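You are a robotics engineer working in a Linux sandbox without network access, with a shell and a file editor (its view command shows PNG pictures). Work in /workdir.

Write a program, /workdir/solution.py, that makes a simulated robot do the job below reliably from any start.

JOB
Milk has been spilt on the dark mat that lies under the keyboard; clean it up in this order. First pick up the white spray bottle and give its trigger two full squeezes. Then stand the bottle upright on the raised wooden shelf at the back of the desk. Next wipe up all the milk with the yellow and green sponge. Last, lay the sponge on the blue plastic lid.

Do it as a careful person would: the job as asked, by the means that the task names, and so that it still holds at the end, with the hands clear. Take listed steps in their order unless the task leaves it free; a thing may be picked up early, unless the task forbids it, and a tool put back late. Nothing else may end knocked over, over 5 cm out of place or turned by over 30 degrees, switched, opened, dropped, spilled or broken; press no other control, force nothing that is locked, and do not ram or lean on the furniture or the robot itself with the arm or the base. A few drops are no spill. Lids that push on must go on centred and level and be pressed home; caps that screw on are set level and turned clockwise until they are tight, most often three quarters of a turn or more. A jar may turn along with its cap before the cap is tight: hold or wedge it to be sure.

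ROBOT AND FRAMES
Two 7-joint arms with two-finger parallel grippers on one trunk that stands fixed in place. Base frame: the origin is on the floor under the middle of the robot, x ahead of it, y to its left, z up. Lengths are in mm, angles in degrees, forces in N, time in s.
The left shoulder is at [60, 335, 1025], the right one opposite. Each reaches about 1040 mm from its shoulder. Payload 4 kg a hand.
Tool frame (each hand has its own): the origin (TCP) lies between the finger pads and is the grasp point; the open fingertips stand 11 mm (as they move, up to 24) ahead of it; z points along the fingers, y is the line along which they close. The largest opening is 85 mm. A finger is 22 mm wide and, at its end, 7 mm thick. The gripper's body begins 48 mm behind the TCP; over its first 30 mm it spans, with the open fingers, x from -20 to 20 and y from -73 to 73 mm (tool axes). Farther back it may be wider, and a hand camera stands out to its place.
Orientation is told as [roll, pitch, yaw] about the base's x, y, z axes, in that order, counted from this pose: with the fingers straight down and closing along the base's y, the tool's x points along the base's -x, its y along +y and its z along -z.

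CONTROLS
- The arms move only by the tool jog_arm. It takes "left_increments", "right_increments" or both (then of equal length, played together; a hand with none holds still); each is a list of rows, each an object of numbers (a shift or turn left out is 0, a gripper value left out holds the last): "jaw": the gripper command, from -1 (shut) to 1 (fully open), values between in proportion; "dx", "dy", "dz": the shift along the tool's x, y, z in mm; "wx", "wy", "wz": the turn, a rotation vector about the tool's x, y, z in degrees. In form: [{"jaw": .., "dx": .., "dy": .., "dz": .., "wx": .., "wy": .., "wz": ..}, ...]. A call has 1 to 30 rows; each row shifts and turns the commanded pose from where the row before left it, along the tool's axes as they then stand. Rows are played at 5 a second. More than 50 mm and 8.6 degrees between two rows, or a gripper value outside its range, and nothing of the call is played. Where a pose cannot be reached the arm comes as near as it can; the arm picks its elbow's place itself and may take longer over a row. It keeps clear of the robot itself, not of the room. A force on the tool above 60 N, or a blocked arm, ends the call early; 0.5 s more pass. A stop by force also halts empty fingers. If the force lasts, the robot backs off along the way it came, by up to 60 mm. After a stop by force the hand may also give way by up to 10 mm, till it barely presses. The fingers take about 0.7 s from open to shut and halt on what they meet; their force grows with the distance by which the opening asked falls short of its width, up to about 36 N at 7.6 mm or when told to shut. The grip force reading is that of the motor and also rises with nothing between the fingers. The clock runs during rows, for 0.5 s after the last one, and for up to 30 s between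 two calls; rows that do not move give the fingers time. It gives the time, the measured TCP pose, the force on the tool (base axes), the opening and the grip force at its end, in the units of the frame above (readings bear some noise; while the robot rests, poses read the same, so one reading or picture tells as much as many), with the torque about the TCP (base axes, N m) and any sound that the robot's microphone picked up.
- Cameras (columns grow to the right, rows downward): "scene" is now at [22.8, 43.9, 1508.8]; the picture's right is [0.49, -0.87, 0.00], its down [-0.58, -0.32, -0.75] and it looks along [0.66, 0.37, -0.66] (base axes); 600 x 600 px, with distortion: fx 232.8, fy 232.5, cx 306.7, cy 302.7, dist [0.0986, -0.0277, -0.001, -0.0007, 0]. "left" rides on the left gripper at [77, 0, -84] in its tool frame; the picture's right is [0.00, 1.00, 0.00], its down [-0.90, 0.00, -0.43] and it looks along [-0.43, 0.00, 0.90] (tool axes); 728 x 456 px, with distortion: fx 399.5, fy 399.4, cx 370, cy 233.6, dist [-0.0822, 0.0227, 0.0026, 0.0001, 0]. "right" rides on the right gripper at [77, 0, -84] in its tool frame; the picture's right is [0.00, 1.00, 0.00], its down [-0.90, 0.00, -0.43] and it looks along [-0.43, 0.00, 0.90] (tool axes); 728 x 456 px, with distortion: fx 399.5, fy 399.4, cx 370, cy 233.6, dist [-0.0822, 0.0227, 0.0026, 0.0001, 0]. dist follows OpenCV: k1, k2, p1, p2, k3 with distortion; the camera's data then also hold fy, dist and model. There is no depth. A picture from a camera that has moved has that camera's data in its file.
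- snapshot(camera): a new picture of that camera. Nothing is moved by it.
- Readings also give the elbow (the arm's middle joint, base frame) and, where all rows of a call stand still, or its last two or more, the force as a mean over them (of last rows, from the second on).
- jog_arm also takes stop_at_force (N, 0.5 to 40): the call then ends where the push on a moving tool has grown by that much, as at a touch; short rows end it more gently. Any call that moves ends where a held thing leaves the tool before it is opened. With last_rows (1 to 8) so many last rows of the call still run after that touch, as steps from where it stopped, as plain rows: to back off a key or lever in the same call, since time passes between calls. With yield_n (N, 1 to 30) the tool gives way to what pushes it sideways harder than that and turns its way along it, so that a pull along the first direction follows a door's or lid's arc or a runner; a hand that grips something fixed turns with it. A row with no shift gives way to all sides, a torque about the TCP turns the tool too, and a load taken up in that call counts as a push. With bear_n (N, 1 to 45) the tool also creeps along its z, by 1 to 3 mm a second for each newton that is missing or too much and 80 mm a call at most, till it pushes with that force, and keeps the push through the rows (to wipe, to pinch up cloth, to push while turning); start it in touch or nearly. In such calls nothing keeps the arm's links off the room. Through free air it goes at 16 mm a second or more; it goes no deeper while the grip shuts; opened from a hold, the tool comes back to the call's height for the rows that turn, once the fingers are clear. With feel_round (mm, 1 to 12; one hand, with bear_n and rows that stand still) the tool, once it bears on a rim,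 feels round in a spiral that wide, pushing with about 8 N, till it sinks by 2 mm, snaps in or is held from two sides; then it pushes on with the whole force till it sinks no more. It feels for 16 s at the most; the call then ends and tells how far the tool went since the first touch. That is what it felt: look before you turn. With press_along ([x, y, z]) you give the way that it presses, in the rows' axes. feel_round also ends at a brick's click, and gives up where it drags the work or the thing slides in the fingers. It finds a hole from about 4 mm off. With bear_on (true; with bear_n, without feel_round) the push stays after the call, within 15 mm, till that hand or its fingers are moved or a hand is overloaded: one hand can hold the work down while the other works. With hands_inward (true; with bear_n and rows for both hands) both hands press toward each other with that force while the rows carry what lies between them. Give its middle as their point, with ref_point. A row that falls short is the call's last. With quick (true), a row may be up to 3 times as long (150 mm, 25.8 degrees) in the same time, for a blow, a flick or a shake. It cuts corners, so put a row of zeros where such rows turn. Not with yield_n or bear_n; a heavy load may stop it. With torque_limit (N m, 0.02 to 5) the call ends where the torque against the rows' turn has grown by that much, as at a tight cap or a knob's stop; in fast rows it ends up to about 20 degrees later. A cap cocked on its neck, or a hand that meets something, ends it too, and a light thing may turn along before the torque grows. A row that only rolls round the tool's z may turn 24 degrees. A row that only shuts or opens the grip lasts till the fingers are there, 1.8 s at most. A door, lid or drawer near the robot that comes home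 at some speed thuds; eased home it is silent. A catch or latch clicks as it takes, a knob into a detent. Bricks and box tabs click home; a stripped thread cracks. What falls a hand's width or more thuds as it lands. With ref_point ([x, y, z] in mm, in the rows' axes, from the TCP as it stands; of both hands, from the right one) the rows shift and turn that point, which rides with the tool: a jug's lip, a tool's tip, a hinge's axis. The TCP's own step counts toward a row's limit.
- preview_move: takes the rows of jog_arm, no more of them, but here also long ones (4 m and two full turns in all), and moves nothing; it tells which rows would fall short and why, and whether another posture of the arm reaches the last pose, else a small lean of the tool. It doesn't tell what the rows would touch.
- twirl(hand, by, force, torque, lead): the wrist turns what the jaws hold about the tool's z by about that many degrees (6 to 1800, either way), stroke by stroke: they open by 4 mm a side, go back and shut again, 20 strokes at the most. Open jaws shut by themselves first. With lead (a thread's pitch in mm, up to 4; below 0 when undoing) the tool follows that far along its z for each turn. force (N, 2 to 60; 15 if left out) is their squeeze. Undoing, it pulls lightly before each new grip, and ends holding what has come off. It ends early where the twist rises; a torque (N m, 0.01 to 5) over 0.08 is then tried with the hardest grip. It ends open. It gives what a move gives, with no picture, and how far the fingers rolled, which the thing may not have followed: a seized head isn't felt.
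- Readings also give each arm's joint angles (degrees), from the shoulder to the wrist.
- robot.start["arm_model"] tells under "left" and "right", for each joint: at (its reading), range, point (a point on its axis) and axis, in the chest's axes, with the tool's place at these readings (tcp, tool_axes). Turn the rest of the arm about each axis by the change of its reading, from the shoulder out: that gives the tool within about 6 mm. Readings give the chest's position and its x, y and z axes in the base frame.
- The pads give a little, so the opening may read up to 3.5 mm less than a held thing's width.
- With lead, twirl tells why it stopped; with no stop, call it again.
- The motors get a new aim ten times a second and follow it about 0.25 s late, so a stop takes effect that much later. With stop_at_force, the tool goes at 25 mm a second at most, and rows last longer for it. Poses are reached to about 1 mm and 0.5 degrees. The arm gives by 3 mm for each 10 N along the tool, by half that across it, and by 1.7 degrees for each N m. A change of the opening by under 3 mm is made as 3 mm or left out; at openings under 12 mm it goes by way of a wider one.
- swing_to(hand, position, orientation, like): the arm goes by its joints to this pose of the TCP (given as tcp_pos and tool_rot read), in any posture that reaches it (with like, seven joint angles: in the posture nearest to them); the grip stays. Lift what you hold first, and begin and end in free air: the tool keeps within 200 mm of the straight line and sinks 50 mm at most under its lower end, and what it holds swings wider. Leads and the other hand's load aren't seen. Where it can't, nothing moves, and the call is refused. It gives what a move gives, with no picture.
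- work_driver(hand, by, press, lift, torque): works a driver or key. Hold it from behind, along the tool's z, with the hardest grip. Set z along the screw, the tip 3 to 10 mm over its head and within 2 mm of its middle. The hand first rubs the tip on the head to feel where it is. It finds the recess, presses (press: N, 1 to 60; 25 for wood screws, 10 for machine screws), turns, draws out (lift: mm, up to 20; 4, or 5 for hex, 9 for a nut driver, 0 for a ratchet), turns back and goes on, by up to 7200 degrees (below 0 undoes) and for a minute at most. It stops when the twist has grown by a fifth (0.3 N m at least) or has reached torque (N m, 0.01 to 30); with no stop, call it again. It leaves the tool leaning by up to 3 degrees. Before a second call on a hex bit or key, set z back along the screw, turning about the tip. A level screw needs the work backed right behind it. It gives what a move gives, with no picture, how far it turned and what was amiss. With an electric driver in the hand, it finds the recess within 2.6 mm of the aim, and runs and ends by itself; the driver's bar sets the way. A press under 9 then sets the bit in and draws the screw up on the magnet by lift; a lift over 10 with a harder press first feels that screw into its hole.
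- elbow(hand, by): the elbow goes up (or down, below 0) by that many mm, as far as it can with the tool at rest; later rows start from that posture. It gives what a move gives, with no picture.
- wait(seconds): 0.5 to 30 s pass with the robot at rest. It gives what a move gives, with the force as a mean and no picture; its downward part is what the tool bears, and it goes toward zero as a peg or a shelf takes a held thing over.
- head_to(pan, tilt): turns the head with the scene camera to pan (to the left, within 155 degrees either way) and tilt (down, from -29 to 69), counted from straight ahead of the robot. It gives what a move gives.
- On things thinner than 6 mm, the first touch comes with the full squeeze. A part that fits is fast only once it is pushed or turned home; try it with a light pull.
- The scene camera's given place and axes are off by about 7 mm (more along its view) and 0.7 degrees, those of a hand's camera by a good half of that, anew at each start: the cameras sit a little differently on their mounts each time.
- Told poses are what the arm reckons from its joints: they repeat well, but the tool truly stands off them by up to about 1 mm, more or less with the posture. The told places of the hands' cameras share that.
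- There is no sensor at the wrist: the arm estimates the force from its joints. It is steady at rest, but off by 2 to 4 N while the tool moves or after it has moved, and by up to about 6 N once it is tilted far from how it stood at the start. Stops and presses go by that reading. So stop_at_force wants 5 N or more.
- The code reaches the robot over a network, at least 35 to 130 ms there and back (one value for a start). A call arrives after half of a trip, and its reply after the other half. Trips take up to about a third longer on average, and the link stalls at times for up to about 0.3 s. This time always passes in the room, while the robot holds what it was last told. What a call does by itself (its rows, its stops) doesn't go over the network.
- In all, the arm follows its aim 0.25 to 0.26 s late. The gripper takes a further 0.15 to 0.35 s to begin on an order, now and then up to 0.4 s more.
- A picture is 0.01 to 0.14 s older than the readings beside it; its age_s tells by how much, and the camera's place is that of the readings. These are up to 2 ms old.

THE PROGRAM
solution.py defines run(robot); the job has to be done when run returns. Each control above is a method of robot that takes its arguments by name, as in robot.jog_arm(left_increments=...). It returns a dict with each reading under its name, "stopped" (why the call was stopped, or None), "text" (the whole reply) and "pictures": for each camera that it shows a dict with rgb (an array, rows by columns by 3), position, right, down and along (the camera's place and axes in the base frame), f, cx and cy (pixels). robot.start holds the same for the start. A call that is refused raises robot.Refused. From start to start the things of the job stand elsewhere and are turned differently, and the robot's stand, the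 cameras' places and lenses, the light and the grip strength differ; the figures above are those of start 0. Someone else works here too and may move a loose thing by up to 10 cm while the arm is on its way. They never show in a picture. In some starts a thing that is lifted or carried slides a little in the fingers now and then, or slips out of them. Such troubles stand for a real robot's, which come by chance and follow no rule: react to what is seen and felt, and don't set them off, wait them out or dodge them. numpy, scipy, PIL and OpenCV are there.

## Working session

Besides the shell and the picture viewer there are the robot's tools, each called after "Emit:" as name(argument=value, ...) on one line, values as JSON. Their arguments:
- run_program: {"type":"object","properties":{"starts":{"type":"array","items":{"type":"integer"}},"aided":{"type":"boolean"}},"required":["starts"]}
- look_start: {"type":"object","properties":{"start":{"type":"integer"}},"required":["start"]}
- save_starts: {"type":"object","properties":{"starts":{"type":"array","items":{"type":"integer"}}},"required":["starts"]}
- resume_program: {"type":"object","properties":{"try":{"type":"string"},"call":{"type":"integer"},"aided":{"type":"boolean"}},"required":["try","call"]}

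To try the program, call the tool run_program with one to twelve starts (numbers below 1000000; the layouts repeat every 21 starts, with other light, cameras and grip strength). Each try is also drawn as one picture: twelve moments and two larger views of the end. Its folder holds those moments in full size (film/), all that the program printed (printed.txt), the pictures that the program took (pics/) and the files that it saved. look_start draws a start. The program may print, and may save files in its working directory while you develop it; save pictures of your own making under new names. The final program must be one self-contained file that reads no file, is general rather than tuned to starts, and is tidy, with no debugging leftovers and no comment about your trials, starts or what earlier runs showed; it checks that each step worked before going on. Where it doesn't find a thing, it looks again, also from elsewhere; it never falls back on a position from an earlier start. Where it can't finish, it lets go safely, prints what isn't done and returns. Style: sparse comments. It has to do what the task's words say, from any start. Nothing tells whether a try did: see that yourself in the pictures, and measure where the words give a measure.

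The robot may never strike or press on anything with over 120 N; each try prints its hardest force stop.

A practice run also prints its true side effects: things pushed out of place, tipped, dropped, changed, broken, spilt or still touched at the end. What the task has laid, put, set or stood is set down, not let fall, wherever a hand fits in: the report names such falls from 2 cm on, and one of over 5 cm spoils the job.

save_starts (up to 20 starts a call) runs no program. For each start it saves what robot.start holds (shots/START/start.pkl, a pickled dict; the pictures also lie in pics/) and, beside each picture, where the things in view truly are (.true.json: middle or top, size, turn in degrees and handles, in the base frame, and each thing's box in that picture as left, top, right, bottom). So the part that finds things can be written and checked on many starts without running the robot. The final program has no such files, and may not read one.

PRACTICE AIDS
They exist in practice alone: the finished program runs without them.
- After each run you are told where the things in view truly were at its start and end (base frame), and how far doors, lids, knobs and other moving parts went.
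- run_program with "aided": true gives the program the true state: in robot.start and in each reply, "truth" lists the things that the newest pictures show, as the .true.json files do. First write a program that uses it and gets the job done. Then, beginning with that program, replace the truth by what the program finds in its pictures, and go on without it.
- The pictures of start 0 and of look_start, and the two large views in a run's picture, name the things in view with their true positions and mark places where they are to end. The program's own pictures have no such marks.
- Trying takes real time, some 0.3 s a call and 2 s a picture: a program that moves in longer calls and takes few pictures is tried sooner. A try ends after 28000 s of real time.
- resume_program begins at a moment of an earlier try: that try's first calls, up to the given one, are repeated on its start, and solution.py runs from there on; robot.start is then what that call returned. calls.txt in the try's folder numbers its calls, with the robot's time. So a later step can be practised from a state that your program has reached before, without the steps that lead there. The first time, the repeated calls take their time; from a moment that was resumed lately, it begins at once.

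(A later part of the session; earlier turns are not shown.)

```bash
cd /workdir; cat src/b_vision.py
```

```text
# ---------------------------------------------------------------- shapes

def cuboid(xs, ys, zs):
    return np.array(list(itertools.product(xs, ys, zs)), float)


def oval(*rings):
    """Points on level ellipses, each given as (half length, half width, height)."""
    t = np.linspace(0, 2 * np.pi, 16, endpoint=False)
    return np.array([(a * np.cos(k), b * np.sin(k), z) for a, b, z in rings for k in t])


def slab(outline, half_width):
    return np.array([(x, y, z) for x, z in outline for y in (-half_width, half_width)], float)


def rounded(length, width, radius, zs):
    corners = cuboid((radius - length / 2, length / 2 - radius),
                     (radius - width / 2, width / 2 - radius), [0])
    return np.vstack([corner + oval(*[(radius, radius, z) for z in zs]) for corner in corners])


# A thing is a list of convex parts with their paints, the paint that it is known by,
# and the ways in which it can rest, the usual one first.
Thing = namedtuple('Thing', 'name parts mark rests')

BOTTLE = Thing('bottle', [
    (oval((49, 27, 1), (52, 29, 10), (52, 29, 98)), 'label'),
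    (oval((52, 29, 98), (45, 27, 122), (18.5, 17, 171)), 'white'),
    (oval((18.5, 17, 171), (14, 14, 184)), 'white'),
    (oval((14, 14, 184), (14, 14, 207)), 'white'),
    (oval((16.3, 16.3, 207), (16.3, 16.3, 227)), 'teal'),
    (cuboid((-58, -45), (-7.5, 7.5), (253, 267)), 'teal'),
    (slab([(-47, 223), (-41, 223), (-42, 201), (-47, 201)], 6), 'teal'),
    (slab([(-39, 244), (-30, 240), (-41, 223), (-47, 223)], 6), 'teal'),
    (oval((10.5, 10.5, 227), (10.5, 10.5, 238)), 'teal'),
    (slab([(-45, 247), (-45, 269), (18, 269), (18, 237), (-22, 239)], 12), 'white'),
    (slab([(18, 237), (18, 269), (27, 261), (40, 233), (34, 227)], 12), 'white'),
], 'teal', [shift(), shift(z=29) @ turn('x', 90), shift(z=29) @ turn('x', -90)])

SPONGE = Thing('sponge', [
    (rounded(90, 60, 6, (0, 24)), 'yellow'),
    (rounded(90, 60, 6, (24, 32)), 'green'),
], 'green', [shift(), shift(z=32) @ turn('x', 180), shift(y=16, z=30) @ turn('x', 90)])

LID = Thing('lid', [(rounded(400, 290, 40, (4, 20)), 'blue')], 'blue', [shift()])

# Borders of the bare wood of desk and shelf: two ends, and the way to the wooden side.
WOOD_EDGES = [
    ((-252, -410, DESK_Z), (-252, 165, DESK_Z), (1, 0, 0)),
    ((-245, 169, DESK_Z), (300, 169, DESK_Z), (0, -1, 0)),
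    ((-245, -422, DESK_Z), (190, -413, DESK_Z), (0, 1, 0)),
    ((203, -425, DESK_Z), (192, -560, DESK_Z), (1, 0, 0)),
    ((555, -450, 1008), (555, 240, 1008), (0, 0, -1)),
    ((400, 254, 1003), (555, 254, 1003), (0, -1, 0)),
    ((400, -467, 1003), (555, -467, 1003), (0, 1, 0)),
]
BARE_MAT = [(185, -428), (175, -600), (135, -740), (100, -740), (-72, -588), (-260, -760),
            (-350, -700), (-290, -610), (-250, -520), (-238, -434)]


# ---------------------------------------------------------------- vision

class View:
    """An undistorted picture with its camera and, for each paint, the evidence per pixel."""

    def __init__(self, picture, correction=(0, 0, 0)):
        self.lens = np.array([[picture['f'], 0, picture['cx']],
                              [0, picture.get('fy', picture['f']), picture['cy']], [0, 0, 1]])
        self.axes = np.column_stack([picture['right'], picture['down'], picture['along']])
        self.eye = np.asarray(picture['position'], float) + correction
        distortion = np.asarray(picture.get('dist', np.zeros(5)), float)
        rgb = np.ascontiguousarray(picture['rgb'], np.uint8)
        self.rgb = cv2.GaussianBlur(cv2.undistort(rgb, self.lens, distortion), (0, 0), 0.7)
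        self.open = cv2.undistort(np.full(rgb.shape[:2], 255, np.uint8), self.lens, distortion) > 250
        hue, sat, val = np.moveaxis(
            cv2.cvtColor(self.rgb.astype(np.float32) / 255, cv2.COLOR_RGB2HSV), 2, 0)

        def tint(low, high, least_sat, least_val):
            return (hue > low) & (hue < high) & (sat > least_sat) & (val > least_val)

        teal, green = tint(168, 203, 0.33, 0.13), tint(85, 166, 0.22, 0.1)
        yellow, blue = tint(42, 85, 0.36, 0.15), tint(212, 240, 0.48, 0.27)
        self.wood = tint(12, 40, 0.36, 0.22)
        white = (sat < 0.24) & (val > 0.42)
        dark = (val < 0.3) & ~teal & ~green & ~yellow
        self.paint = {'teal': teal, 'green': green, 'yellow': yellow, 'blue': blue,
                      'white': white, 'label': white | teal}
        self.evidence = {
            'teal': np.where(teal, 4.0, np.where(dark, -0.4, -4.0)),
            'white': np.where(white, 1.0, np.where(dark, -0.1, np.where(teal, -4.0, -1.0))),
            'label': np.where(white | teal, 0.7, np.where(self.wood | blue, -0.7, -0.1)),
            'green': np.where(green, 1.0, np.where(dark | yellow, -0.1, -1.0)),
            'yellow': np.where(yellow, 1.0, np.where(dark | green, -0.1, -1.0)),
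            'blue': np.where(blue, 1.0, np.where(self.wood, -1.0, -0.05)),
        }

    def project(self, points):
        local = (points - self.eye) @ self.axes
        return (local @ self.lens[:2].T) / np.maximum(local[..., 2:], 1.0), local[..., 2]

    def sample(self, image, points):
        pixels, depth = self.project(points)
        values = map_coordinates(image.astype(np.float32), np.moveaxis(pixels[..., ::-1], -1, 0),
                                 order=1)
        return values * (depth > 1)

    def at_height(self, pixel, height):
        ray = self.axes @ np.linalg.solve(self.lens, [*pixel, 1])
        return self.eye + ray * (height - self.eye[2]) / min(ray[2], -1e-6)

    def correct(self, error):
        self.eye, self.axes = apply(error, self.eye), error[:3, :3] @ self.axes

    def hide(self, points):
        """Leave out whatever lies behind the hull of these points."""
        pixels, depth = self.project(points)
        if depth.min() > 1:
            cover = np.zeros(self.open.shape, np.uint8)
            cv2.fillConvexPoly(cover, cv2.convexHull(pixels.astype(np.int32)), 1)
            self.open &= cover == 0

    def render(self, thing, pose):
        """Yield, for each paint of the thing, a window of the picture and its mask in it."""
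        drawn = [(*self.project(apply(pose, points)), paint) for points, paint in thing.parts]
        drawn = sorted((d for d in drawn if d[1].min() > 10), key=lambda d: -d[1].mean())
        if not drawn:
            return
        pixels = np.vstack([d[0] for d in drawn])
        low = np.maximum(pixels.min(0), 0).astype(int)
        high = np.minimum(pixels.max(0) + 2, self.open.shape[::-1]).astype(int)
        if (high <= low).any():
            return
        window = np.s_[low[1]:high[1], low[0]:high[0]]
        paints = sorted({d[2] for d in drawn})
        labels = np.zeros((high - low)[::-1], np.uint8)
        for pixels, _, paint in drawn:
            hull = cv2.convexHull(np.round((pixels - low) * 8).astype(np.int32))
            cv2.fillConvexPoly(labels, hull, paints.index(paint) + 1, shift=3)
        labels *= self.open[window]
        for index, paint in enumerate(paints):
            yield paint, window, labels == index + 1


def match(views, thing, pose, paints=None):
    return sum(view.evidence[paint][window][mask].sum()
               for view in views for paint, window, mask in view.render(thing, pose)
               if paints is None or paint in paints)


def shows(view, thing, pose, expected=False):
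    """Whether the picture has the thing's paints where this pose puts them.

    Its mark must be among them, unless it stands where it was expected.
    """
    hits = {paint: view.paint[paint][window][mask] for paint, window, mask in view.render(thing, pose)}
    middles = apply(pose, [points.mean(0) for points, _ in thing.parts])
    if not hits or (pose[2, 2] < 0.5 and view.sample(view.open, middles).mean() < 0.8):
        return False
    marked, overall = hits.get(thing.mark, np.zeros(0)), np.concatenate(list(hits.values()))
    if expected and overall.sum() > max(3000, 0.75 * overall.size):
        return True
    return marked.sum() >= max(25, 0.55 * marked.size) and match([view], thing, pose) > 0


def climb(score, pose, moves, sizes):
    """Improve a pose by trying each move, a function of pose and size, in both directions."""
    best = score(pose)
    for size in sizes:
        for _ in range(12):
            before = best
            for move, sign in itertools.product(moves, (1, -1)):
                trial = move(pose, sign * size)
                value = score(trial)
                if value > best:
                    pose, best = trial, value
            if best == before:
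                break
    return pose, best


def level_moves(degrees_per_mm):
    def spin(pose, size):
        return shift(*pose[:3, 3]) @ turn('z', size * degrees_per_mm) @ shift(*-pose[:3, 3]) @ pose

    def slide(angle):
        return lambda pose, size: shift(size * np.cos(angle), size * np.sin(angle)) @ pose

    return [spin] + [slide(angle) for angle in np.radians([0, 45, 90, 135])]


def search(views, thing, supported, hint=None):
    """The resting pose of the thing that fits the pictures best, or None if none fits."""
    def score(pose):
        return match(views, thing, pose)

    anchors = [points.mean(0) for points, paint in thing.parts if paint == thing.mark][:3]
    blobs = []
    for view in views:
        marked = (view.paint[thing.mark] & view.open).astype(np.uint8)
        _, _, stats, middles = cv2.connectedComponentsWithStats(marked)
        largest = 1 + np.argsort(-stats[1:, cv2.CC_STAT_AREA])[:6]
        blobs += [(view, middles[i]) for i in largest if stats[i, cv2.CC_STAT_AREA] >= 12]
    starts = [] if hint is None else [hint]
    for rest in thing.rests:
        guesses = []
        for yaw, height in itertools.product(range(0, 360, 30), (DESK_Z, LID_Z, SHELF_Z)):
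            turned = shift(z=height) @ turn('z', yaw) @ rest
            for (view, pixel), anchor in itertools.product(blobs, apply(turned, anchors)):
                pose = shift(*view.at_height(pixel, anchor[2]) - anchor) @ turned
                if supported(pose, height):
                    guesses.append(pose)
        starts += sorted(guesses, key=score)[-4 if rest is thing.rests[0] else -2:]
    fits = [climb(score, pose, level_moves(1.5), (12, 6, 3)) for pose in starts]
    for pose, _ in sorted(fits, key=lambda fit: -fit[1]):
        pose, _ = climb(score, pose, level_moves(1.5), (3, 1.5, 0.7))
        expected = hint is not None and np.less(gap(hint, pose), (15, 20)).all()
        if any(shows(view, thing, pose, expected) for view in views):
            return pose
    return None


def hanging_pose(view, expected):
    """The bottle's pose in a grip on its head, where it may have slid and swung."""
    moves = [lambda pose, size: pose @ shift(x=size), lambda pose, size: pose @ shift(z=size),
             lambda pose, size: pose @ shift(z=215) @ turn('y', size) @ shift(z=-215)]
    fits = [climb(lambda pose: match([view], BOTTLE, pose, ['teal']), raised(expected, -sag),
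                  moves, (4, 2, 1, 0.5)) for sag in (0, 10, 20)]
    pose, _ = max(fits, key=lambda fit: fit[1])
    return pose if shows(view, BOTTLE, pose) else None


def fit_desk(views, lid):
    """Lay the borders of desk, mat and shelf on the pictures, starting from the lid."""
    inside, outside = [], []
    for start, end, inward in WOOD_EDGES:
        points = np.linspace(start, end, int(np.linalg.norm(np.subtract(end, start)) / 15))
        for offset in (4, 10, 25):
            inside.append(points + offset * np.array(inward))
            outside.append(points - offset * np.array(inward))
    pairs = np.stack([np.vstack(inside), np.vstack(outside)])

    def contrast(pose):
        points = apply(pose, pairs)
        total = 0
        for view in views:
            wood = view.sample(view.wood, points)
            total += ((wood[0] - wood[1]) * view.sample(view.open, points).min(0)).sum()
        return total / pairs.shape[1]

    heading = heading_of(lid)
    if abs(wrap(heading - bearing((0, 0), lid[:2, 3]))) > 90:
        heading += 180
    guesses = [shift(*lid[:2, 3]) @ turn('z', heading + yaw) @ shift(x, y) for x, y, yaw in
               itertools.product(range(-90, 91, 45), range(-90, 91, 45), range(-24, 25, 8))]
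    fits = [climb(contrast, pose, level_moves(0.2), (16, 8, 4, 2))
            for pose in sorted(guesses, key=contrast)[-3:]]
    desk, quality = max(fits, key=lambda fit: fit[1])
    return desk if quality > 0.3 else None


def mounting_error(view, tool):
    """How far a hand's camera sits off its told place, from the pale strips on its open fingers."""
    on, off = [], []
    for side in (1, -1):
        for z in np.linspace(-23, 9, 14):
            on += [(10, side * 45.6, z), (10, side * 49.6, z)]
            off += [(10, side * 44.4, z), (10, side * 50.8, z)]
        for y in np.linspace(46, 49.2, 5):
            on += [(10, side * y, -24), (10, side * y, 9.8)]
            off += [(10, side * y, -25.4), (10, side * y, 11.4)]
    shade = np.log(view.rgb + 12.0).mean(2)
    error = np.zeros(3)
    for steps in (np.arange(-12, 12.1), np.arange(-1, 1.1, 0.25)):
        trials = error + cuboid(steps, steps, steps)
        strip, beside = (view.sample(shade, apply(tool, np.array(points) - trials[:, None]))
                         for points in (on, off))
        sharpness = np.minimum(np.abs(strip - beside), 0.6).mean(1)
        error = trials[sharpness.argmax()]
    return error if sharpness.max() > 0.25 else np.zeros(3)


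class MatMap:
    """The bare part of the mat as seen from straight above, one pixel to the mm."""

    def __init__(self, view, desk):
        outline = np.array(BARE_MAT)
        low, high = outline.min(0), outline.max(0)
        xs, ys = np.meshgrid(np.arange(low[0], high[0]), np.arange(low[1], high[1]))
        self.points = apply(desk, np.stack([xs, ys, np.full(xs.shape, DESK_Z + 1)], -1))
        self.to_map = shift(*-low) @ np.linalg.inv(desk)
        bare = cv2.fillPoly(np.zeros(xs.shape, np.uint8), [(outline - low).astype(np.int32)], 1)
        self.seen = (bare > 0) & (view.sample(view.open, self.points) > 0.99)
        self.shade = view.sample(view.rgb.min(2), self.points)

    def patches(self, mask, least_area):
        count, labels, stats, _ = cv2.connectedComponentsWithStats(mask.astype(np.uint8))
        return [labels == i for i in range(1, count) if stats[i, cv2.CC_STAT_AREA] >= least_area]

    def puddles(self):
        """Solid pale patches with a sharp rim, unlike worn flecks or glare."""
        def disc(size):
            return cv2.getStructuringElement(cv2.MORPH_ELLIPSE, (size, size))

        if not self.seen.any():
            return []
        shade = np.where(self.seen, self.shade, np.median(self.shade[self.seen])).astype(np.uint8)
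        above = cv2.morphologyEx(shade, cv2.MORPH_TOPHAT, np.ones((121, 121), np.uint8))
        solid = cv2.morphologyEx(above, cv2.MORPH_OPEN, disc(15))
        found = []
        for patch in self.patches(solid > max(30, 0.55 * solid.max()), 250):
            patch = patch.astype(np.uint8)
            rim = cv2.dilate(patch, disc(17)) > cv2.dilate(patch, disc(9))
            if self.seen[rim].mean() > 0.8 and np.median(shade[patch > 0]) > 1.4 * np.median(shade[rim]):
                found.append(self.points[patch > 0])
        return found

    def leftovers(self, before, puddle):
        """Film and beads of milk, told from the mat's own marks by the picture before wiping."""
        wet = np.zeros(self.seen.shape, np.uint8)
        columns, rows, _ = np.round(apply(self.to_map, puddle)).astype(int).T
        wet[rows, columns] = 1
        wet = cv2.dilate(wet, np.ones((11, 11), np.uint8))
        near = cv2.dilate(wet, np.ones((121, 121), np.uint8)).astype(bool) & self.seen & before.seen
        dry = near & (wet == 0)
        clean = cv2.inpaint(before.shade.astype(np.uint8), wet, 7, cv2.INPAINT_TELEA)
        shade = self.shade * np.median(before.shade[dry]) / np.median(self.shade[dry])
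        excess = shade - cv2.dilate(clean, np.ones((5, 5), np.uint8))
        film = cv2.blur(np.clip(excess, -20, 20), (11, 11)) > 8
        patches = self.patches(film & near, 150) + self.patches((excess > 35) & near, 2)
        return [self.points[patch] for patch in patches]
```

```bash
cd /workdir; cat src/c_arm.py
```

```text
# ---------------------------------------------------------------- obstacles

def block(frame, low, high, pad=0.0):
    """A box between two corners in a frame, grown all round by pad."""
    low, high = np.array(low, float), np.array(high, float)
    return frame @ shift(*(low + high) / 2), (high - low) / 2, pad


def rod(start, end, radius):
    line = end - start
    frame = shift(*start) @ turn('yz', [np.degrees(np.arctan2(np.hypot(*line[:2]), line[2])),
                                        bearing(start, end)])
    return block(frame, (0, 0, 0), (0, 0, np.linalg.norm(line)), radius)


def furniture(desk):
    keyboard = desk @ shift(-76, -600) @ turn('z', -45)
    monitor = desk @ shift(260, -700) @ turn('z', -45)
    return [
        block(desk, (-1200, -1500, 0), (600, 600, DESK_Z)),
        block(desk, (275, -467, DESK_Z), (560, 255, SHELF_Z)),
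        block(desk, (275, -470, SHELF_Z), (560, -440, 1010)),
        block(desk, (275, 228, SHELF_Z), (560, 258, 1010)),
        block(desk, (535, -467, SHELF_Z), (560, 255, 1010)),
        block(desk, (590, -1500, 0), (700, 1000, 2500)),
        block(desk, (250, -730, DESK_Z), (600, -470, 1030)),
        rod(apply(desk, (23, 50, 821)), apply(desk, (-4, 450, 832)), 30),
        block(keyboard, (0, -480, DESK_Z), (220, 0, 740)),
        block(monitor, (-40, -640, DESK_Z), (200, 40, 1200)),
    ]


TRUNK = [
    block(shift(), (-100, -470, 0), (167, 470, 740)),
    rod(np.array([60, 335, 745.]), np.array([60, 335, 1025.]), 55),
    rod(np.array([60, -335, 745.]), np.array([60, -335, 1025.]), 55),
    rod(np.array([-40, 0, 745.]), np.array([-40, 0, 1500.]), 60),
    rod(np.array([0, 0, 1450.]), np.array([0, 0, 1550.]), 100),
]

# Balls as (x, y, z, radius): a hand in its tool frame, and the loads in their own frames.
HAND_BALLS = np.array([(0, 46, 0, 12), (0, -46, 0, 12), (0, 52, -58, 24), (0, -52, -58, 24),
                       (77, 0, -96, 32), (0, 0, -90, 44), (0, 0, -165, 66), (0, 0, -240, 52)], float)
LOAD_BALLS = {
    'bottle': np.array([(24, 0, 48, 32), (-24, 0, 48, 32), (20, 0, 100, 33), (-20, 0, 100, 33),
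                        (0, 0, 160, 28), (18, 0, 245, 30), (-35, 0, 240, 30)], float),
    'sponge': np.array([(x, y, 27, 12) for x in (-38, 0, 38) for y in (-22, 0, 22)], float),
}


def moved(pose, balls):
    return np.column_stack([apply(pose, balls[:, :3]), balls[:, 3]])


class Obstacles:
    def __init__(self, blocks):
        frames, halves, self.pads = map(np.array, zip(*blocks))
        self.axes = np.hstack(list(frames[:, :3, :3]))
        self.offsets = np.einsum('mj,mji->mi', frames[:, :3, 3], frames[:, :3, :3]).ravel()
        self.halves = halves.ravel()

    def clearance(self, centres, radii):
        beyond = np.maximum(np.abs(centres @ self.axes - self.offsets) - self.halves, 0) ** 2
        distances = np.sqrt(beyond[..., 0::3] + beyond[..., 1::3] + beyond[..., 2::3]) - self.pads
        return (distances.min(-1) - radii).min(-1)


# ---------------------------------------------------------------- arms

class Arm:
    """Kinematics of one arm, for many postures at once."""

    def __init__(self, model, chest):
        self.reference = np.array(model['at'], float)
        self.low, self.high = np.array(model['range'], float).T
        self.points = apply(chest, model['point'])
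        axes = np.array(model['axis'], float) @ chest[:3, :3].T
        self.axes = axes / np.linalg.norm(axes, axis=1)[:, None]
        self.skews = np.array([np.cross(np.eye(3), axis) for axis in self.axes])
        self.tool = shift(*model['tcp'])
        self.tool[:3, :3] = np.array(model['tool_axes']).T
        self.tool = chest @ self.tool
        tool, joints, axes = (part[0] for part in self.forward(np.zeros((1, 7))))
        self.shoulder, self.upright = joints[1], tool[:3, :3]
        self.upper, self.fore, self.hand = np.diff([*joints[[1, 3, 5], 2], tool[2, 3]])
        self.signs = np.round(axes[:, 1] + axes[:, 2])

    def forward(self, q):
        """Tool poses, and a point on each joint's axis with its direction."""
        angles = np.radians(q - self.reference)[..., None, None]
        turns = np.eye(3) + np.sin(angles) * self.skews + (1 - np.cos(angles)) * (self.skews @ self.skews)
        steps = np.tile(np.eye(4), (len(q), 7, 1, 1))
        steps[..., :3, :3] = turns
        steps[..., :3, 3] = self.points - np.einsum('njab,jb->nja', turns, self.points)
        for i in range(1, 7):
            steps[:, i] = steps[:, i - 1] @ steps[:, i]
        joints = np.einsum('njab,jb->nja', steps[..., :3, :3], self.points) + steps[..., :3, 3]
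        return steps[:, 6] @ self.tool, joints, np.einsum('njab,jb->nja', steps[..., :3, :3], self.axes)

    def stretch(self, pose):
        return np.linalg.norm(pose[:3, 3] - self.hand * pose[:3, 2] - self.shoulder)

    def reaches(self, route, spare=0):
        return all(255 + spare < self.stretch(pose) < self.upper + self.fore - 12 - spare for pose in route)

    def postures(self, pose):
        """Joint angles for a tool pose, with the elbow at places all round its upper arc."""
        if not self.reaches([pose]):
            return np.zeros((0, 7))
        wrist = pose[:3, 3] - self.hand * pose[:3, 2] - self.shoulder
        length = np.linalg.norm(wrist)
        line = wrist / length
        side = np.cross(line, (0, 0, 1))
        side /= np.linalg.norm(side)
        along = (self.upper ** 2 - self.fore ** 2 + length ** 2) / (2 * length)
        swivel, lean, bend = cuboid(np.radians(np.arange(-90, 91, 15)), (1, -1), (1, -1)).T
        elbow = along * line + np.sqrt(self.upper ** 2 - along ** 2) * (
            np.outer(np.cos(swivel), np.cross(side, line)) + np.outer(np.sin(swivel), side))

        def polar(direction, sign):
            return np.column_stack([np.arctan2(sign * direction[:, 1], sign * direction[:, 0]),
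                                    sign * np.arccos(np.clip(direction[:, 2], -1, 1))])

        first = polar(elbow / self.upper, lean)
        frame = Rotation.from_euler('ZY', first)
        second = polar(frame.inv().apply(wrist - elbow) / self.fore, 1)
        frame = frame * Rotation.from_euler('ZY', second)
        rest = frame.inv().as_matrix() @ pose[:3, :3] @ self.upright.T
        roll = np.arctan2(bend * rest[:, 2, 1], -bend * rest[:, 2, 0])
        q = np.degrees(np.column_stack([first, second, polar(rest[:, :, 2], bend), roll])) * self.signs
        return q[self.room(q) > 3]

    def room(self, q):
        return np.minimum(q - self.low, self.high - q).min(1)

    def clearance(self, q, obstacles, load=None):
        tool, joints, _ = self.forward(q)
        balls = HAND_BALLS if load is None else np.vstack([HAND_BALLS, load])
        hand = np.einsum('nab,kb->nka', tool[:, :3, :3], balls[:, :3]) + tool[:, None, :3, 3]
        shoulder, elbow, wrist = joints[:, 1:2], joints[:, 3:4], joints[:, 5:6]
        upper = shoulder + np.array([0.45, 0.65, 0.85, 1])[:, None] * (elbow - shoulder)
        fore = elbow + np.array([0.25, 0.5, 0.75, 1])[:, None] * (wrist - elbow)
        radii = np.r_[np.full(4, 70), np.full(4, 62), balls[:, 3]]
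        own = np.linalg.norm(hand[:, :, None] - upper[:, None], axis=-1).min(2) - balls[:, 3] - 65
        return np.minimum(obstacles.clearance(np.hstack([upper, fore, hand]), radii), own.min(1))

    def follow(self, q, start, route, obstacles, load=None, floor=0):
        """Play straight moves from each posture, as the controller would.

        Returns the end postures and their merit, which is -inf where the route fails.
        """
        q = np.array(q, float).reshape(-1, 7)
        slack = np.tile([30.0, 15.0, 20.0], (len(q), 1))
        alive = np.arange(len(q) if self.reaches(route) else 0)
        for pose in subdivide(start, route, 45, 10):
            if not len(alive):
                break
            now = q[alive]
            for _ in range(3):
                tool, joints, axes = self.forward(now)
                error = np.hstack([(pose[:3, 3] - tool[:, :3, 3]) / 300,
                                   np.cross(tool[:, :3, :3], pose[:3, :3], axis=-2).sum(2) / 2])
                jacobian = np.concatenate([np.cross(axes, tool[:, None, :3, 3] - joints) / 300, axes], 2)
                gram = jacobian.transpose(0, 2, 1) @ jacobian + 1e-3 * np.eye(6)
                now = now + np.degrees(jacobian @ np.linalg.solve(gram, error[..., None]))[..., 0]
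            q[alive] = now
            slack[alive] = np.minimum(slack[alive], np.column_stack(
                [self.room(now), self.clearance(now, obstacles, load), np.abs(now[:, 5])]))
            alive = alive[(slack[alive, 0] > 2) & (slack[alive, 1] > floor) & (np.abs(error).max(1) < 0.015)]
        merit = np.full(len(q), -np.inf)
        merit[alive] = slack[alive] @ (1, 1.5, 0.5)
        return q, merit

    def blocks(self, q):
        tool, joints, _ = (part[0] for part in self.forward(np.array([q])))
        return ([rod(joints[1], joints[3], 65), rod(joints[3], joints[5], 58)]
                + [block(tool, ball[:3], ball[:3], ball[3]) for ball in HAND_BALLS])


class Hand:
    """One arm with its gripper and camera."""

    def __init__(self, robot, name, readings):
        self.robot, self.name, self.readings = robot, name, readings
        chest = shift(*readings['chest position'])
        self.arm = Arm(readings['arm_model'][name], chest)
        self.camera_error = mounting_error(View(readings['pictures'][name]), self.pose)
        self.clicks = 0

    @property
    def pose(self):
        return (shift(*self.readings[self.name + '_tcp_pos'])
                @ turn('xyz', self.readings[self.name + '_tool_rot']) @ FINGERS_DOWN)

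    @property
    def joints(self):
        return np.array(self.readings[self.name + '_joint angles'], float)

    @property
    def width(self):
        return self.readings[self.name + '_grip_width']

    @property
    def grip(self):
        return self.readings[self.name + '_grip_force']

    def view(self, picture=None):
        if picture is None:
            self.readings.update(self.robot.wait(seconds=0.5))
            picture = self.robot.snapshot(camera=self.name)['pictures'][self.name]
        view = View(picture, self.pose[:3, :3] @ self.camera_error)
        for side in (1, -1):
            pad = side * (self.width / 2 + np.array([0.5, 12]))
            view.hide(apply(self.pose, cuboid((-11, 12), pad, (-30, 24 - 0.13 * self.width))))
            view.hide(apply(self.pose, cuboid((-15, 20), (pad[1] - side * 8, side * 75), (-55, -15))))
        return view

    def play(self, poses, openings=None, **options):
        """One row to each pose; returns why the call was stopped, if it was."""
        rows, last = [], self.pose
        for index, pose in enumerate(poses):
            step = np.r_[(np.linalg.inv(last) @ pose)[:3, 3], rotation_vector(last, pose)]
            rows.append(dict(zip(('dx', 'dy', 'dz', 'wx', 'wy', 'wz'), step.tolist())))
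            if openings is not None:
                rows[-1]['jaw'] = float(np.clip(openings[index] / 42.5 - 1, -1, 1))
            last = pose
        reply = self.robot.jog_arm(**{self.name + '_increments': rows}, **options)
        self.readings.update(reply)
        self.clicks += 'click' in reply['text']
        return reply['stopped']

    def jaw(self, opening):
        self.play([self.pose] * 6, [opening] * 6)

    def glide(self, route, step=40, angle=7):
        poses = subdivide(self.pose, route, step, angle)
        for first in range(0, len(poses), 30):
            stopped = self.play(poses[first:first + 30])
            distance, swing = gap(self.pose, poses[first:first + 30][-1])
            if stopped or distance > 9 or swing > 4:
                raise Trouble(f'the {self.name} arm did not get there: {stopped or "it fell short"}')

    def feel(self, pose, force, step=3):
        """Move toward a pose until something pushes back; returns whether it did."""
        return bool(self.play(subdivide(self.pose, [pose], step, 3)[:30], stop_at_force=force))

    def rehearse(self, route, obstacles, load=None):
        """The merit of a route from the present posture, which may itself be a tight one."""
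        floor = min(0, self.arm.clearance(self.joints[None], obstacles, load)[0] - 2)
        return self.arm.follow(self.joints, self.pose, route, obstacles, load, floor)

    def can_swing(self, goal, obstacles):
        count = 3 + int(np.abs(goal - self.joints).max() / 4)
        clear = self.arm.clearance(np.linspace(self.joints, goal, count), obstacles)
        return clear.min() > min(20, clear[0] - 2, clear[-1] - 2)

    def swing(self, goal):
        """Go straight in joint space, in pieces short enough to keep to that line."""
        start = self.joints
        count = int(np.ceil(np.abs(goal - start).max() / 45))
        for q in np.linspace(start, goal, count + 1)[1:]:
            pose = self.arm.forward(q[None])[0][0]
            angles = Rotation.from_matrix((pose @ FINGERS_DOWN)[:3, :3]).as_euler('xyz', degrees=True)
            try:
                reply = self.robot.swing_to(hand=self.name, position=pose[:3, 3].tolist(),
                                            orientation=angles.tolist(), like=q.tolist())
            except self.robot.Refused:
                return False
            self.readings.update(reply)
            if reply['stopped']:
                raise Trouble(f'the {self.name} arm was stopped: {reply["stopped"]}')
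        return True
```

```bash
cd /workdir; sed -n 1,330p src/d_job.py
```

```text
# ---------------------------------------------------------------- the job

LIFT = 48

# tool and held: the tool's pose in the thing's frame when gripping and when carrying;
# wide and shut: the openings asked before and in the grip; widths: what a good grip reads.
Grasp = namedtuple('Grasp', 'cost tool held wide shut widths')


def head_grasp(heading, pitch):
    tool = backed(shift(z=255) @ aim(heading, pitch), 2)
    return Grasp(0.5 * max(0, 65 - pitch) + (4 if heading == 0 else 0), tool, tool, 85, 0, (21, 31))


def neck_grasp(offset):
    tool = backed(shift(z=192) @ aim(180 + offset, 15), 4)
    return Grasp(abs(offset) ** 2 / 300, tool, tool, 56, 0, (25, 35))


def sponge_grasp(heading, pitch):
    return Grasp(0.3 * abs(pitch - 55), shift(z=31) @ aim(heading, pitch),
                 shift(z=40) @ aim(0, pitch), 76, 36, (33, 50))


HEAD_GRASPS = [head_grasp(heading, pitch) for heading in (180, 0) for pitch in (90, 75, 60, 50, 40)]
NECK_GRASPS = [neck_grasp(offset) for offset in range(-80, 81, 20)]
SPONGE_GRASPS = [sponge_grasp(heading, pitch) for heading in (0, 180) for pitch in (45, 55, 70, 85)]


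def pinch_pose(side):
    """The second hand across trigger and collar, its camera below and clear of the first hand."""
    return shift(-15.5, 0, 205) @ aim(side, 5) @ turn('z', 180)


def level(pose, height):
    return shift(*pose[:2, 3], height) @ turn('z', heading_of(pose))


def strokes(points, heading, shrink):
    """Places of the sponge that rub it to and fro over the points, the middle lane first."""
    frame = shift(*points[:, :2].mean(0), DESK_Z) @ turn('z', heading)
    local = apply(np.linalg.inv(frame), points)
    (back, right), (front, left) = local.min(0)[:2], local.max(0)[:2]
    first, last = min(back + 20, 0), max(front - 20, 0)
    lanes = np.linspace(first, last, 1 + int(np.ceil((last - first) / 20)))
    ends = right - 35 + shrink, left + 35 - shrink
    return [frame @ shift(min(lane, last - shrink), ends[i])
            for lane in sorted(lanes, key=abs) for i in (0, 1, 0)]


class Job:
    def __init__(self, robot):
        self.robot = robot
        self.readings = dict(robot.start)
        self.hands = [Hand(robot, name, self.readings) for name in ('left', 'right')]
        self.holder, self.helper = self.hands
        self.desk = None
        self.where = {}
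        self.blocked = []
        self.puddles = []
        self.unwiped = None
        self.holding = None
        self.pinching = False
        self.squeezes = 0

    # ------------------------------------------------------------ the room

    def obstacles(self, hand, ignore=()):
        other = self.helper if hand is self.holder else self.holder
        blocks = TRUNK + other.arm.blocks(other.joints)
        if self.desk is None:
            return Obstacles(blocks + [block(shift(), (-2000, -2000, 0), (2000, 2000, 1030))])
        blocks += furniture(self.desk)
        if 'bottle' not in self.where:
            blocks.append(block(self.desk, (-250, -600, DESK_Z), (280, 170, 985)))
        sizes = {'bottle': ((-45, -15, 0), (40, 15, 260), 22),
                 'sponge': ((-35, -20, 0), (35, 20, 24), 26),
                 'lid': ((-190, -135, 0), (190, 135, 10), 25)}
        blocks += [block(pose, *sizes[name]) for name, pose in self.where.items()
                   if name not in ignore and not (self.holding and self.holding[0].name == name)]
        return Obstacles(blocks)

    def support_height(self, pose):
        """The height of what lies under this place, or None off the furniture."""
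        x, y, _ = apply(np.linalg.inv(self.desk), pose[:3, 3])
        if (np.abs(apply(np.linalg.inv(self.where['lid']), pose[:3, 3])[:2]) < (200, 145)).all():
            return LID_Z
        if 280 < x < 550 and -460 < y < 250 and pose[2, 3] > SHELF_Z - 50:
            return SHELF_Z
        return DESK_Z if -290 < x < 400 and -800 < y < 180 else None

    def in_reach(self, hand, point, spread):
        """Headings about the line from the hand's shoulder to a point, each with its offset."""
        line = bearing(hand.arm.shoulder, point)
        return [(line + offset, abs(offset)) for offset in range(-spread, spread + 1, 15)]

    # ------------------------------------------------------------ planning

    def plans(self, hand, options, ignore, onward):
        """Rank the ways into the first pose of each route, by how well the rest then goes."""
        arm, around, past = hand.arm, self.obstacles(hand), self.obstacles(hand, ignore)
        ranked = []
        for cost, route, grasp in sorted(options, key=lambda option: option[0]):
            if not arm.reaches(route) or (len(ranked) > 20 and 55 - cost < ranked[0][0]):
                continue
            top = raised(route[0], 90) if len(arm.postures(raised(route[0], 90))) > 4 else route[0]
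            entries = arm.postures(top)
            direct, swung = hand.rehearse(route[:1], around), arm.follow(entries, top, route[:1], around)
            merit = np.r_[direct[1], swung[1]]
            effort = np.r_[gap(hand.pose, route[0])[0] / 100,
                           8 + np.abs(entries - hand.joints).sum(1) / 40]
            good = np.flatnonzero(np.isfinite(merit))
            q, later = arm.follow(np.vstack([direct[0], swung[0]])[good], route[0], route[1:], past)
            merit = np.minimum(merit[good], later)
            if onward and np.isfinite(merit).any():
                merit = self.outlook(arm, q, merit, route[-1], past, *onward(grasp, route[-1]))
            ranked += [(value - cost - effort[i], entries[i - 1] if i else None, route, grasp)
                       for i, value in zip(good, merit) if np.isfinite(value)]
            ranked.sort(key=lambda plan: -plan[0])
        return ranked

    @staticmethod
    def outlook(arm, q, merit, start, obstacles, load, options):
        """Each posture's merit once the best of the routes that may follow is counted in."""
        good, best, found = np.isfinite(merit), np.full(len(q), -np.inf), 0
        options = [option for option in options if arm.reaches(option[1], 5)]
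        for cost, route, _ in sorted(options, key=lambda option: option[0])[:30]:
            later = arm.follow(q[good], start, route, obstacles, load)[1]
            best[good] = np.maximum(best[good], np.minimum(merit[good], later) - cost)
            found += np.isfinite(later).any()
            if found == 3:
                break
        return best

    def travel(self, hand, options, ignore=(), onward=None):
        """Take an empty hand to the start of the best (cost, route, tag); returns the tag."""
        for _ in range(4):
            ranked, around = self.plans(hand, options, ignore, onward), self.obstacles(hand)
            if not ranked:
                return None
            clear = (plan for plan in ranked if plan[1] is None or hand.can_swing(plan[1], around))
            for _, entry, route, tag in itertools.islice(clear, 3):
                if entry is None or (hand.can_swing(entry, around) and hand.swing(entry)):
                    hand.glide(route[:1])
                    return tag
            self.rise(hand)
        return None

    def rise(self, hand):
        obstacles = self.obstacles(hand, ('sponge', 'lid'))
        for back, up in ((0, 150), (80, 120), (0, 80), (80, 40), (80, 0)):
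            route = [raised(backed(hand.pose, back), up)]
            if np.isfinite(hand.rehearse(route, obstacles)[1][0]):
                return hand.glide(route)

    def park(self, hand):
        side = np.sign(hand.arm.shoulder[1])
        options = [(0, [shift(x, side * y, 1170) @ aim(heading, 90)], True)
                   for x, y in ((380, 420), (300, 560)) for heading in (180, 90, -90, 0)]
        if min(gap(hand.pose, route[0])[0] for _, route, _ in options) > 20:
            if not self.travel(hand, options):
                raise Trouble(f'no way to take the {hand.name} arm aside')

    def best_carry(self, load, options, ignore=()):
        """The best (cost, route, tag) for the loaded hand, as (route, tag)."""
        hand, obstacles, found = self.holder, self.obstacles(self.holder, ignore), []
        for cost, route, tag in sorted(options, key=lambda option: option[0]):
            merit = hand.rehearse(route, obstacles, load)[1][0] if hand.arm.reaches(route) else -np.inf
            if np.isfinite(merit):
                found.append((merit - cost, route, tag))
                if len(found) == 12:
                    break
        if not found:
            raise Trouble(f'no way to carry the {self.holding[0].name} there')
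        return max(found, key=lambda option: option[0])[1:]

    @staticmethod
    def load(thing, grasp):
        return moved(np.linalg.inv(grasp.held), LOAD_BALLS[thing.name])

    def placings(self, thing, spots):
        """Routes that carry a thing level to each (cost, spot), lower it and let it go."""
        spots = [(cost + 50 * sum(np.linalg.norm((spot - other)[:3, 3]) < 100 for other in self.blocked), spot)
                 for cost, spot in spots]

        def onward(grasp, start):
            here, options = start @ np.linalg.inv(grasp.held), []
            for cost, spot in spots:
                above = raised(spot, LIFT) @ grasp.held
                route = [raised(start, max(0, above[2, 3] - start[2, 3])), above, spot @ grasp.held]
                if self.holder.arm.reaches([backed(route[-1], 100)], 10):
                    distance, swing = gap(here, spot)
                    options.append((cost + distance / 40 + swing / 12, route, spot))
            return self.load(thing, grasp), options
        return onward

    # ------------------------------------------------------------ looking

    def scene_view(self, pan, tilt):
        self.readings.update(self.robot.head_to(pan=float(pan), tilt=float(tilt)))
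        self.readings.update(self.robot.wait(seconds=0.5))
        view = View(self.robot.snapshot(camera='scene')['pictures']['scene'])
        seen = None if self.desk is None else fit_desk([view], self.desk)
        if seen is not None and np.less(gap(seen, self.desk), (70, 4)).all():
            view.correct(self.desk @ np.linalg.inv(seen))
        return view

    def views_of(self, point):
        """Pictures of a place from one side after another."""
        hand, point = self.holder, point + (0, 0, 110)
        for side, distance in ((0, 540), (-45, 480), (45, 480)):
            stand = shift(0.3 * distance - 77, 0, 84 - 0.95 * distance)
            options = [(offset / 4 + pitch, [shift(*point) @ aim(heading + side, pitch) @ stand], True)
                       for heading, offset in self.in_reach(hand, point, 45) for pitch in (30, 40, 55)]
            if self.travel(hand, options):
                yield hand.view()
            if side == 0:
                yield self.scene_view(bearing((0, 0), point), 45)

    def spot(self, views, thing):
        pose = search(views, thing, lambda pose, height: self.support_height(pose) == height,
                      self.where.get(thing.name))
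        if pose is None:
            return False
        if thing is SPONGE:
            pose = level(pose, self.support_height(pose) or DESK_Z)
            if abs(wrap(heading_of(pose) - heading_of(self.where.get('sponge', pose)))) > 90:
                pose = pose @ turn('z', 180)
        self.where[thing.name] = pose
        return True

    def locate(self, thing):
        """Find the thing from where the hand is or, failing that, from elsewhere."""
        if self.spot([self.holder.view()], thing):
            return
        self.rise(self.holder)
        places = [apply(self.desk, (x, -290, DESK_Z)) for x in (0, -150, 150)]
        if thing.name in self.where:
            places.insert(0, self.where[thing.name][:3, 3])
        if not any(self.spot([view], thing) for place in places for view in self.views_of(place)):
            raise Trouble(f'the {thing.name} is nowhere to be seen')

    def find_desk(self):
        def lookouts():
            pictures = self.readings['pictures']
            yield [View(pictures['scene'])] + [hand.view(pictures[hand.name]) for hand in self.hands]
            for hand in self.hands:
                self.park(hand)
            for pan in (0, 45, -45, 90, -90):
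                yield [self.scene_view(pan, 50)] + [hand.view() for hand in self.hands]

        for views in lookouts():
            lid = search(views, LID, lambda pose, height: height == DESK_Z)
            self.desk = None if lid is None else fit_desk(views, lid)
            if self.desk is not None:
                self.where['lid'] = lid
                return views
        raise Trouble('the desk with its shelf and the lid is nowhere to be seen')

    def mat_map(self, view):
        for thing in (BOTTLE, SPONGE):
            if thing.name in self.where:
                for points, _ in thing.parts:
                    middle = points.mean(0)
                    view.hide(apply(self.where[thing.name], points + 8 * np.sign(points - middle)))
        return MatMap(view, self.desk)

    def find_milk(self):
        for place in ((-50, -500), (-230, -620), (100, -600)):
            for view in self.views_of(apply(self.desk, (*place, DESK_Z))):
                puddles = self.mat_map(view).puddles()
                if puddles:
                    self.puddles = puddles
                    return
        raise Trouble('no milk is to be seen on the mat')

    def survey(self):
        views = self.find_desk()
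        shelf = apply(self.desk, (410, -110, SHELF_Z))
        self.holder, self.helper = sorted(
            self.hands, key=lambda hand: np.linalg.norm(hand.arm.shoulder - shelf))
        for thing in (BOTTLE, SPONGE):
            self.spot(views, thing)
        self.park(self.helper)
        view = next(self.views_of(apply(self.desk, (20, -330, DESK_Z))))
        for thing in (BOTTLE, SPONGE):
            if not self.spot([view], thing) and thing.name not in self.where:
                self.locate(thing)
        self.puddles = self.mat_map(view).puddles()
        if not self.puddles:
            self.find_milk()

    # ------------------------------------------------------------ taking and leaving

    def still_held(self):
        widths = self.holding[1].widths
        return widths[0] < self.holder.width < widths[1] and self.holder.grip > 2.5

    def carry(self, route, step=20):
        """Move the load along a route, making sure of it after each leg."""
        thing, grasp = self.holding
        for pose in route:
            self.holder.glide([pose], step, 5)
            self.where[thing.name] = pose @ np.linalg.inv(grasp.held)
            if not self.still_held():
                raise Trouble(f'the {thing.name} is not in the hand')

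    def approach(self, thing, grasp):
        """Close in on the thing, looking on the way; False if it is not where it was."""
        hand, lookout = self.holder, self.holder.pose
        hand.jaw(grasp.wide)
        for distance in (60, 35):
            before = self.where[thing.name]
            if not self.spot([hand.view()], thing) or np.greater(
                    gap(before, self.where[thing.name]), (15, 12)).any():
                hand.glide([lookout], 25)
                self.locate(thing)
                return False
            hand.glide([backed(self.where[thing.name] @ grasp.tool, distance)], 20)
        return True

    def pick(self, thing, grasps, onward):
        """Lift the thing in a grasp that suits what follows; False if there is no such grasp."""
        hand, ignore = self.holder, (thing.name, 'lid') if thing is SPONGE else (thing.name,)
        for _ in range(5):
            tools = [(grasp, self.where[thing.name] @ grasp.tool) for grasp in grasps]
            grasp = self.travel(hand, [(grasp.cost, [backed(tool, 130), tool, raised(tool, LIFT)], grasp)
                                       for grasp, tool in tools], ignore, onward)
            if grasp is None:
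                return False
```

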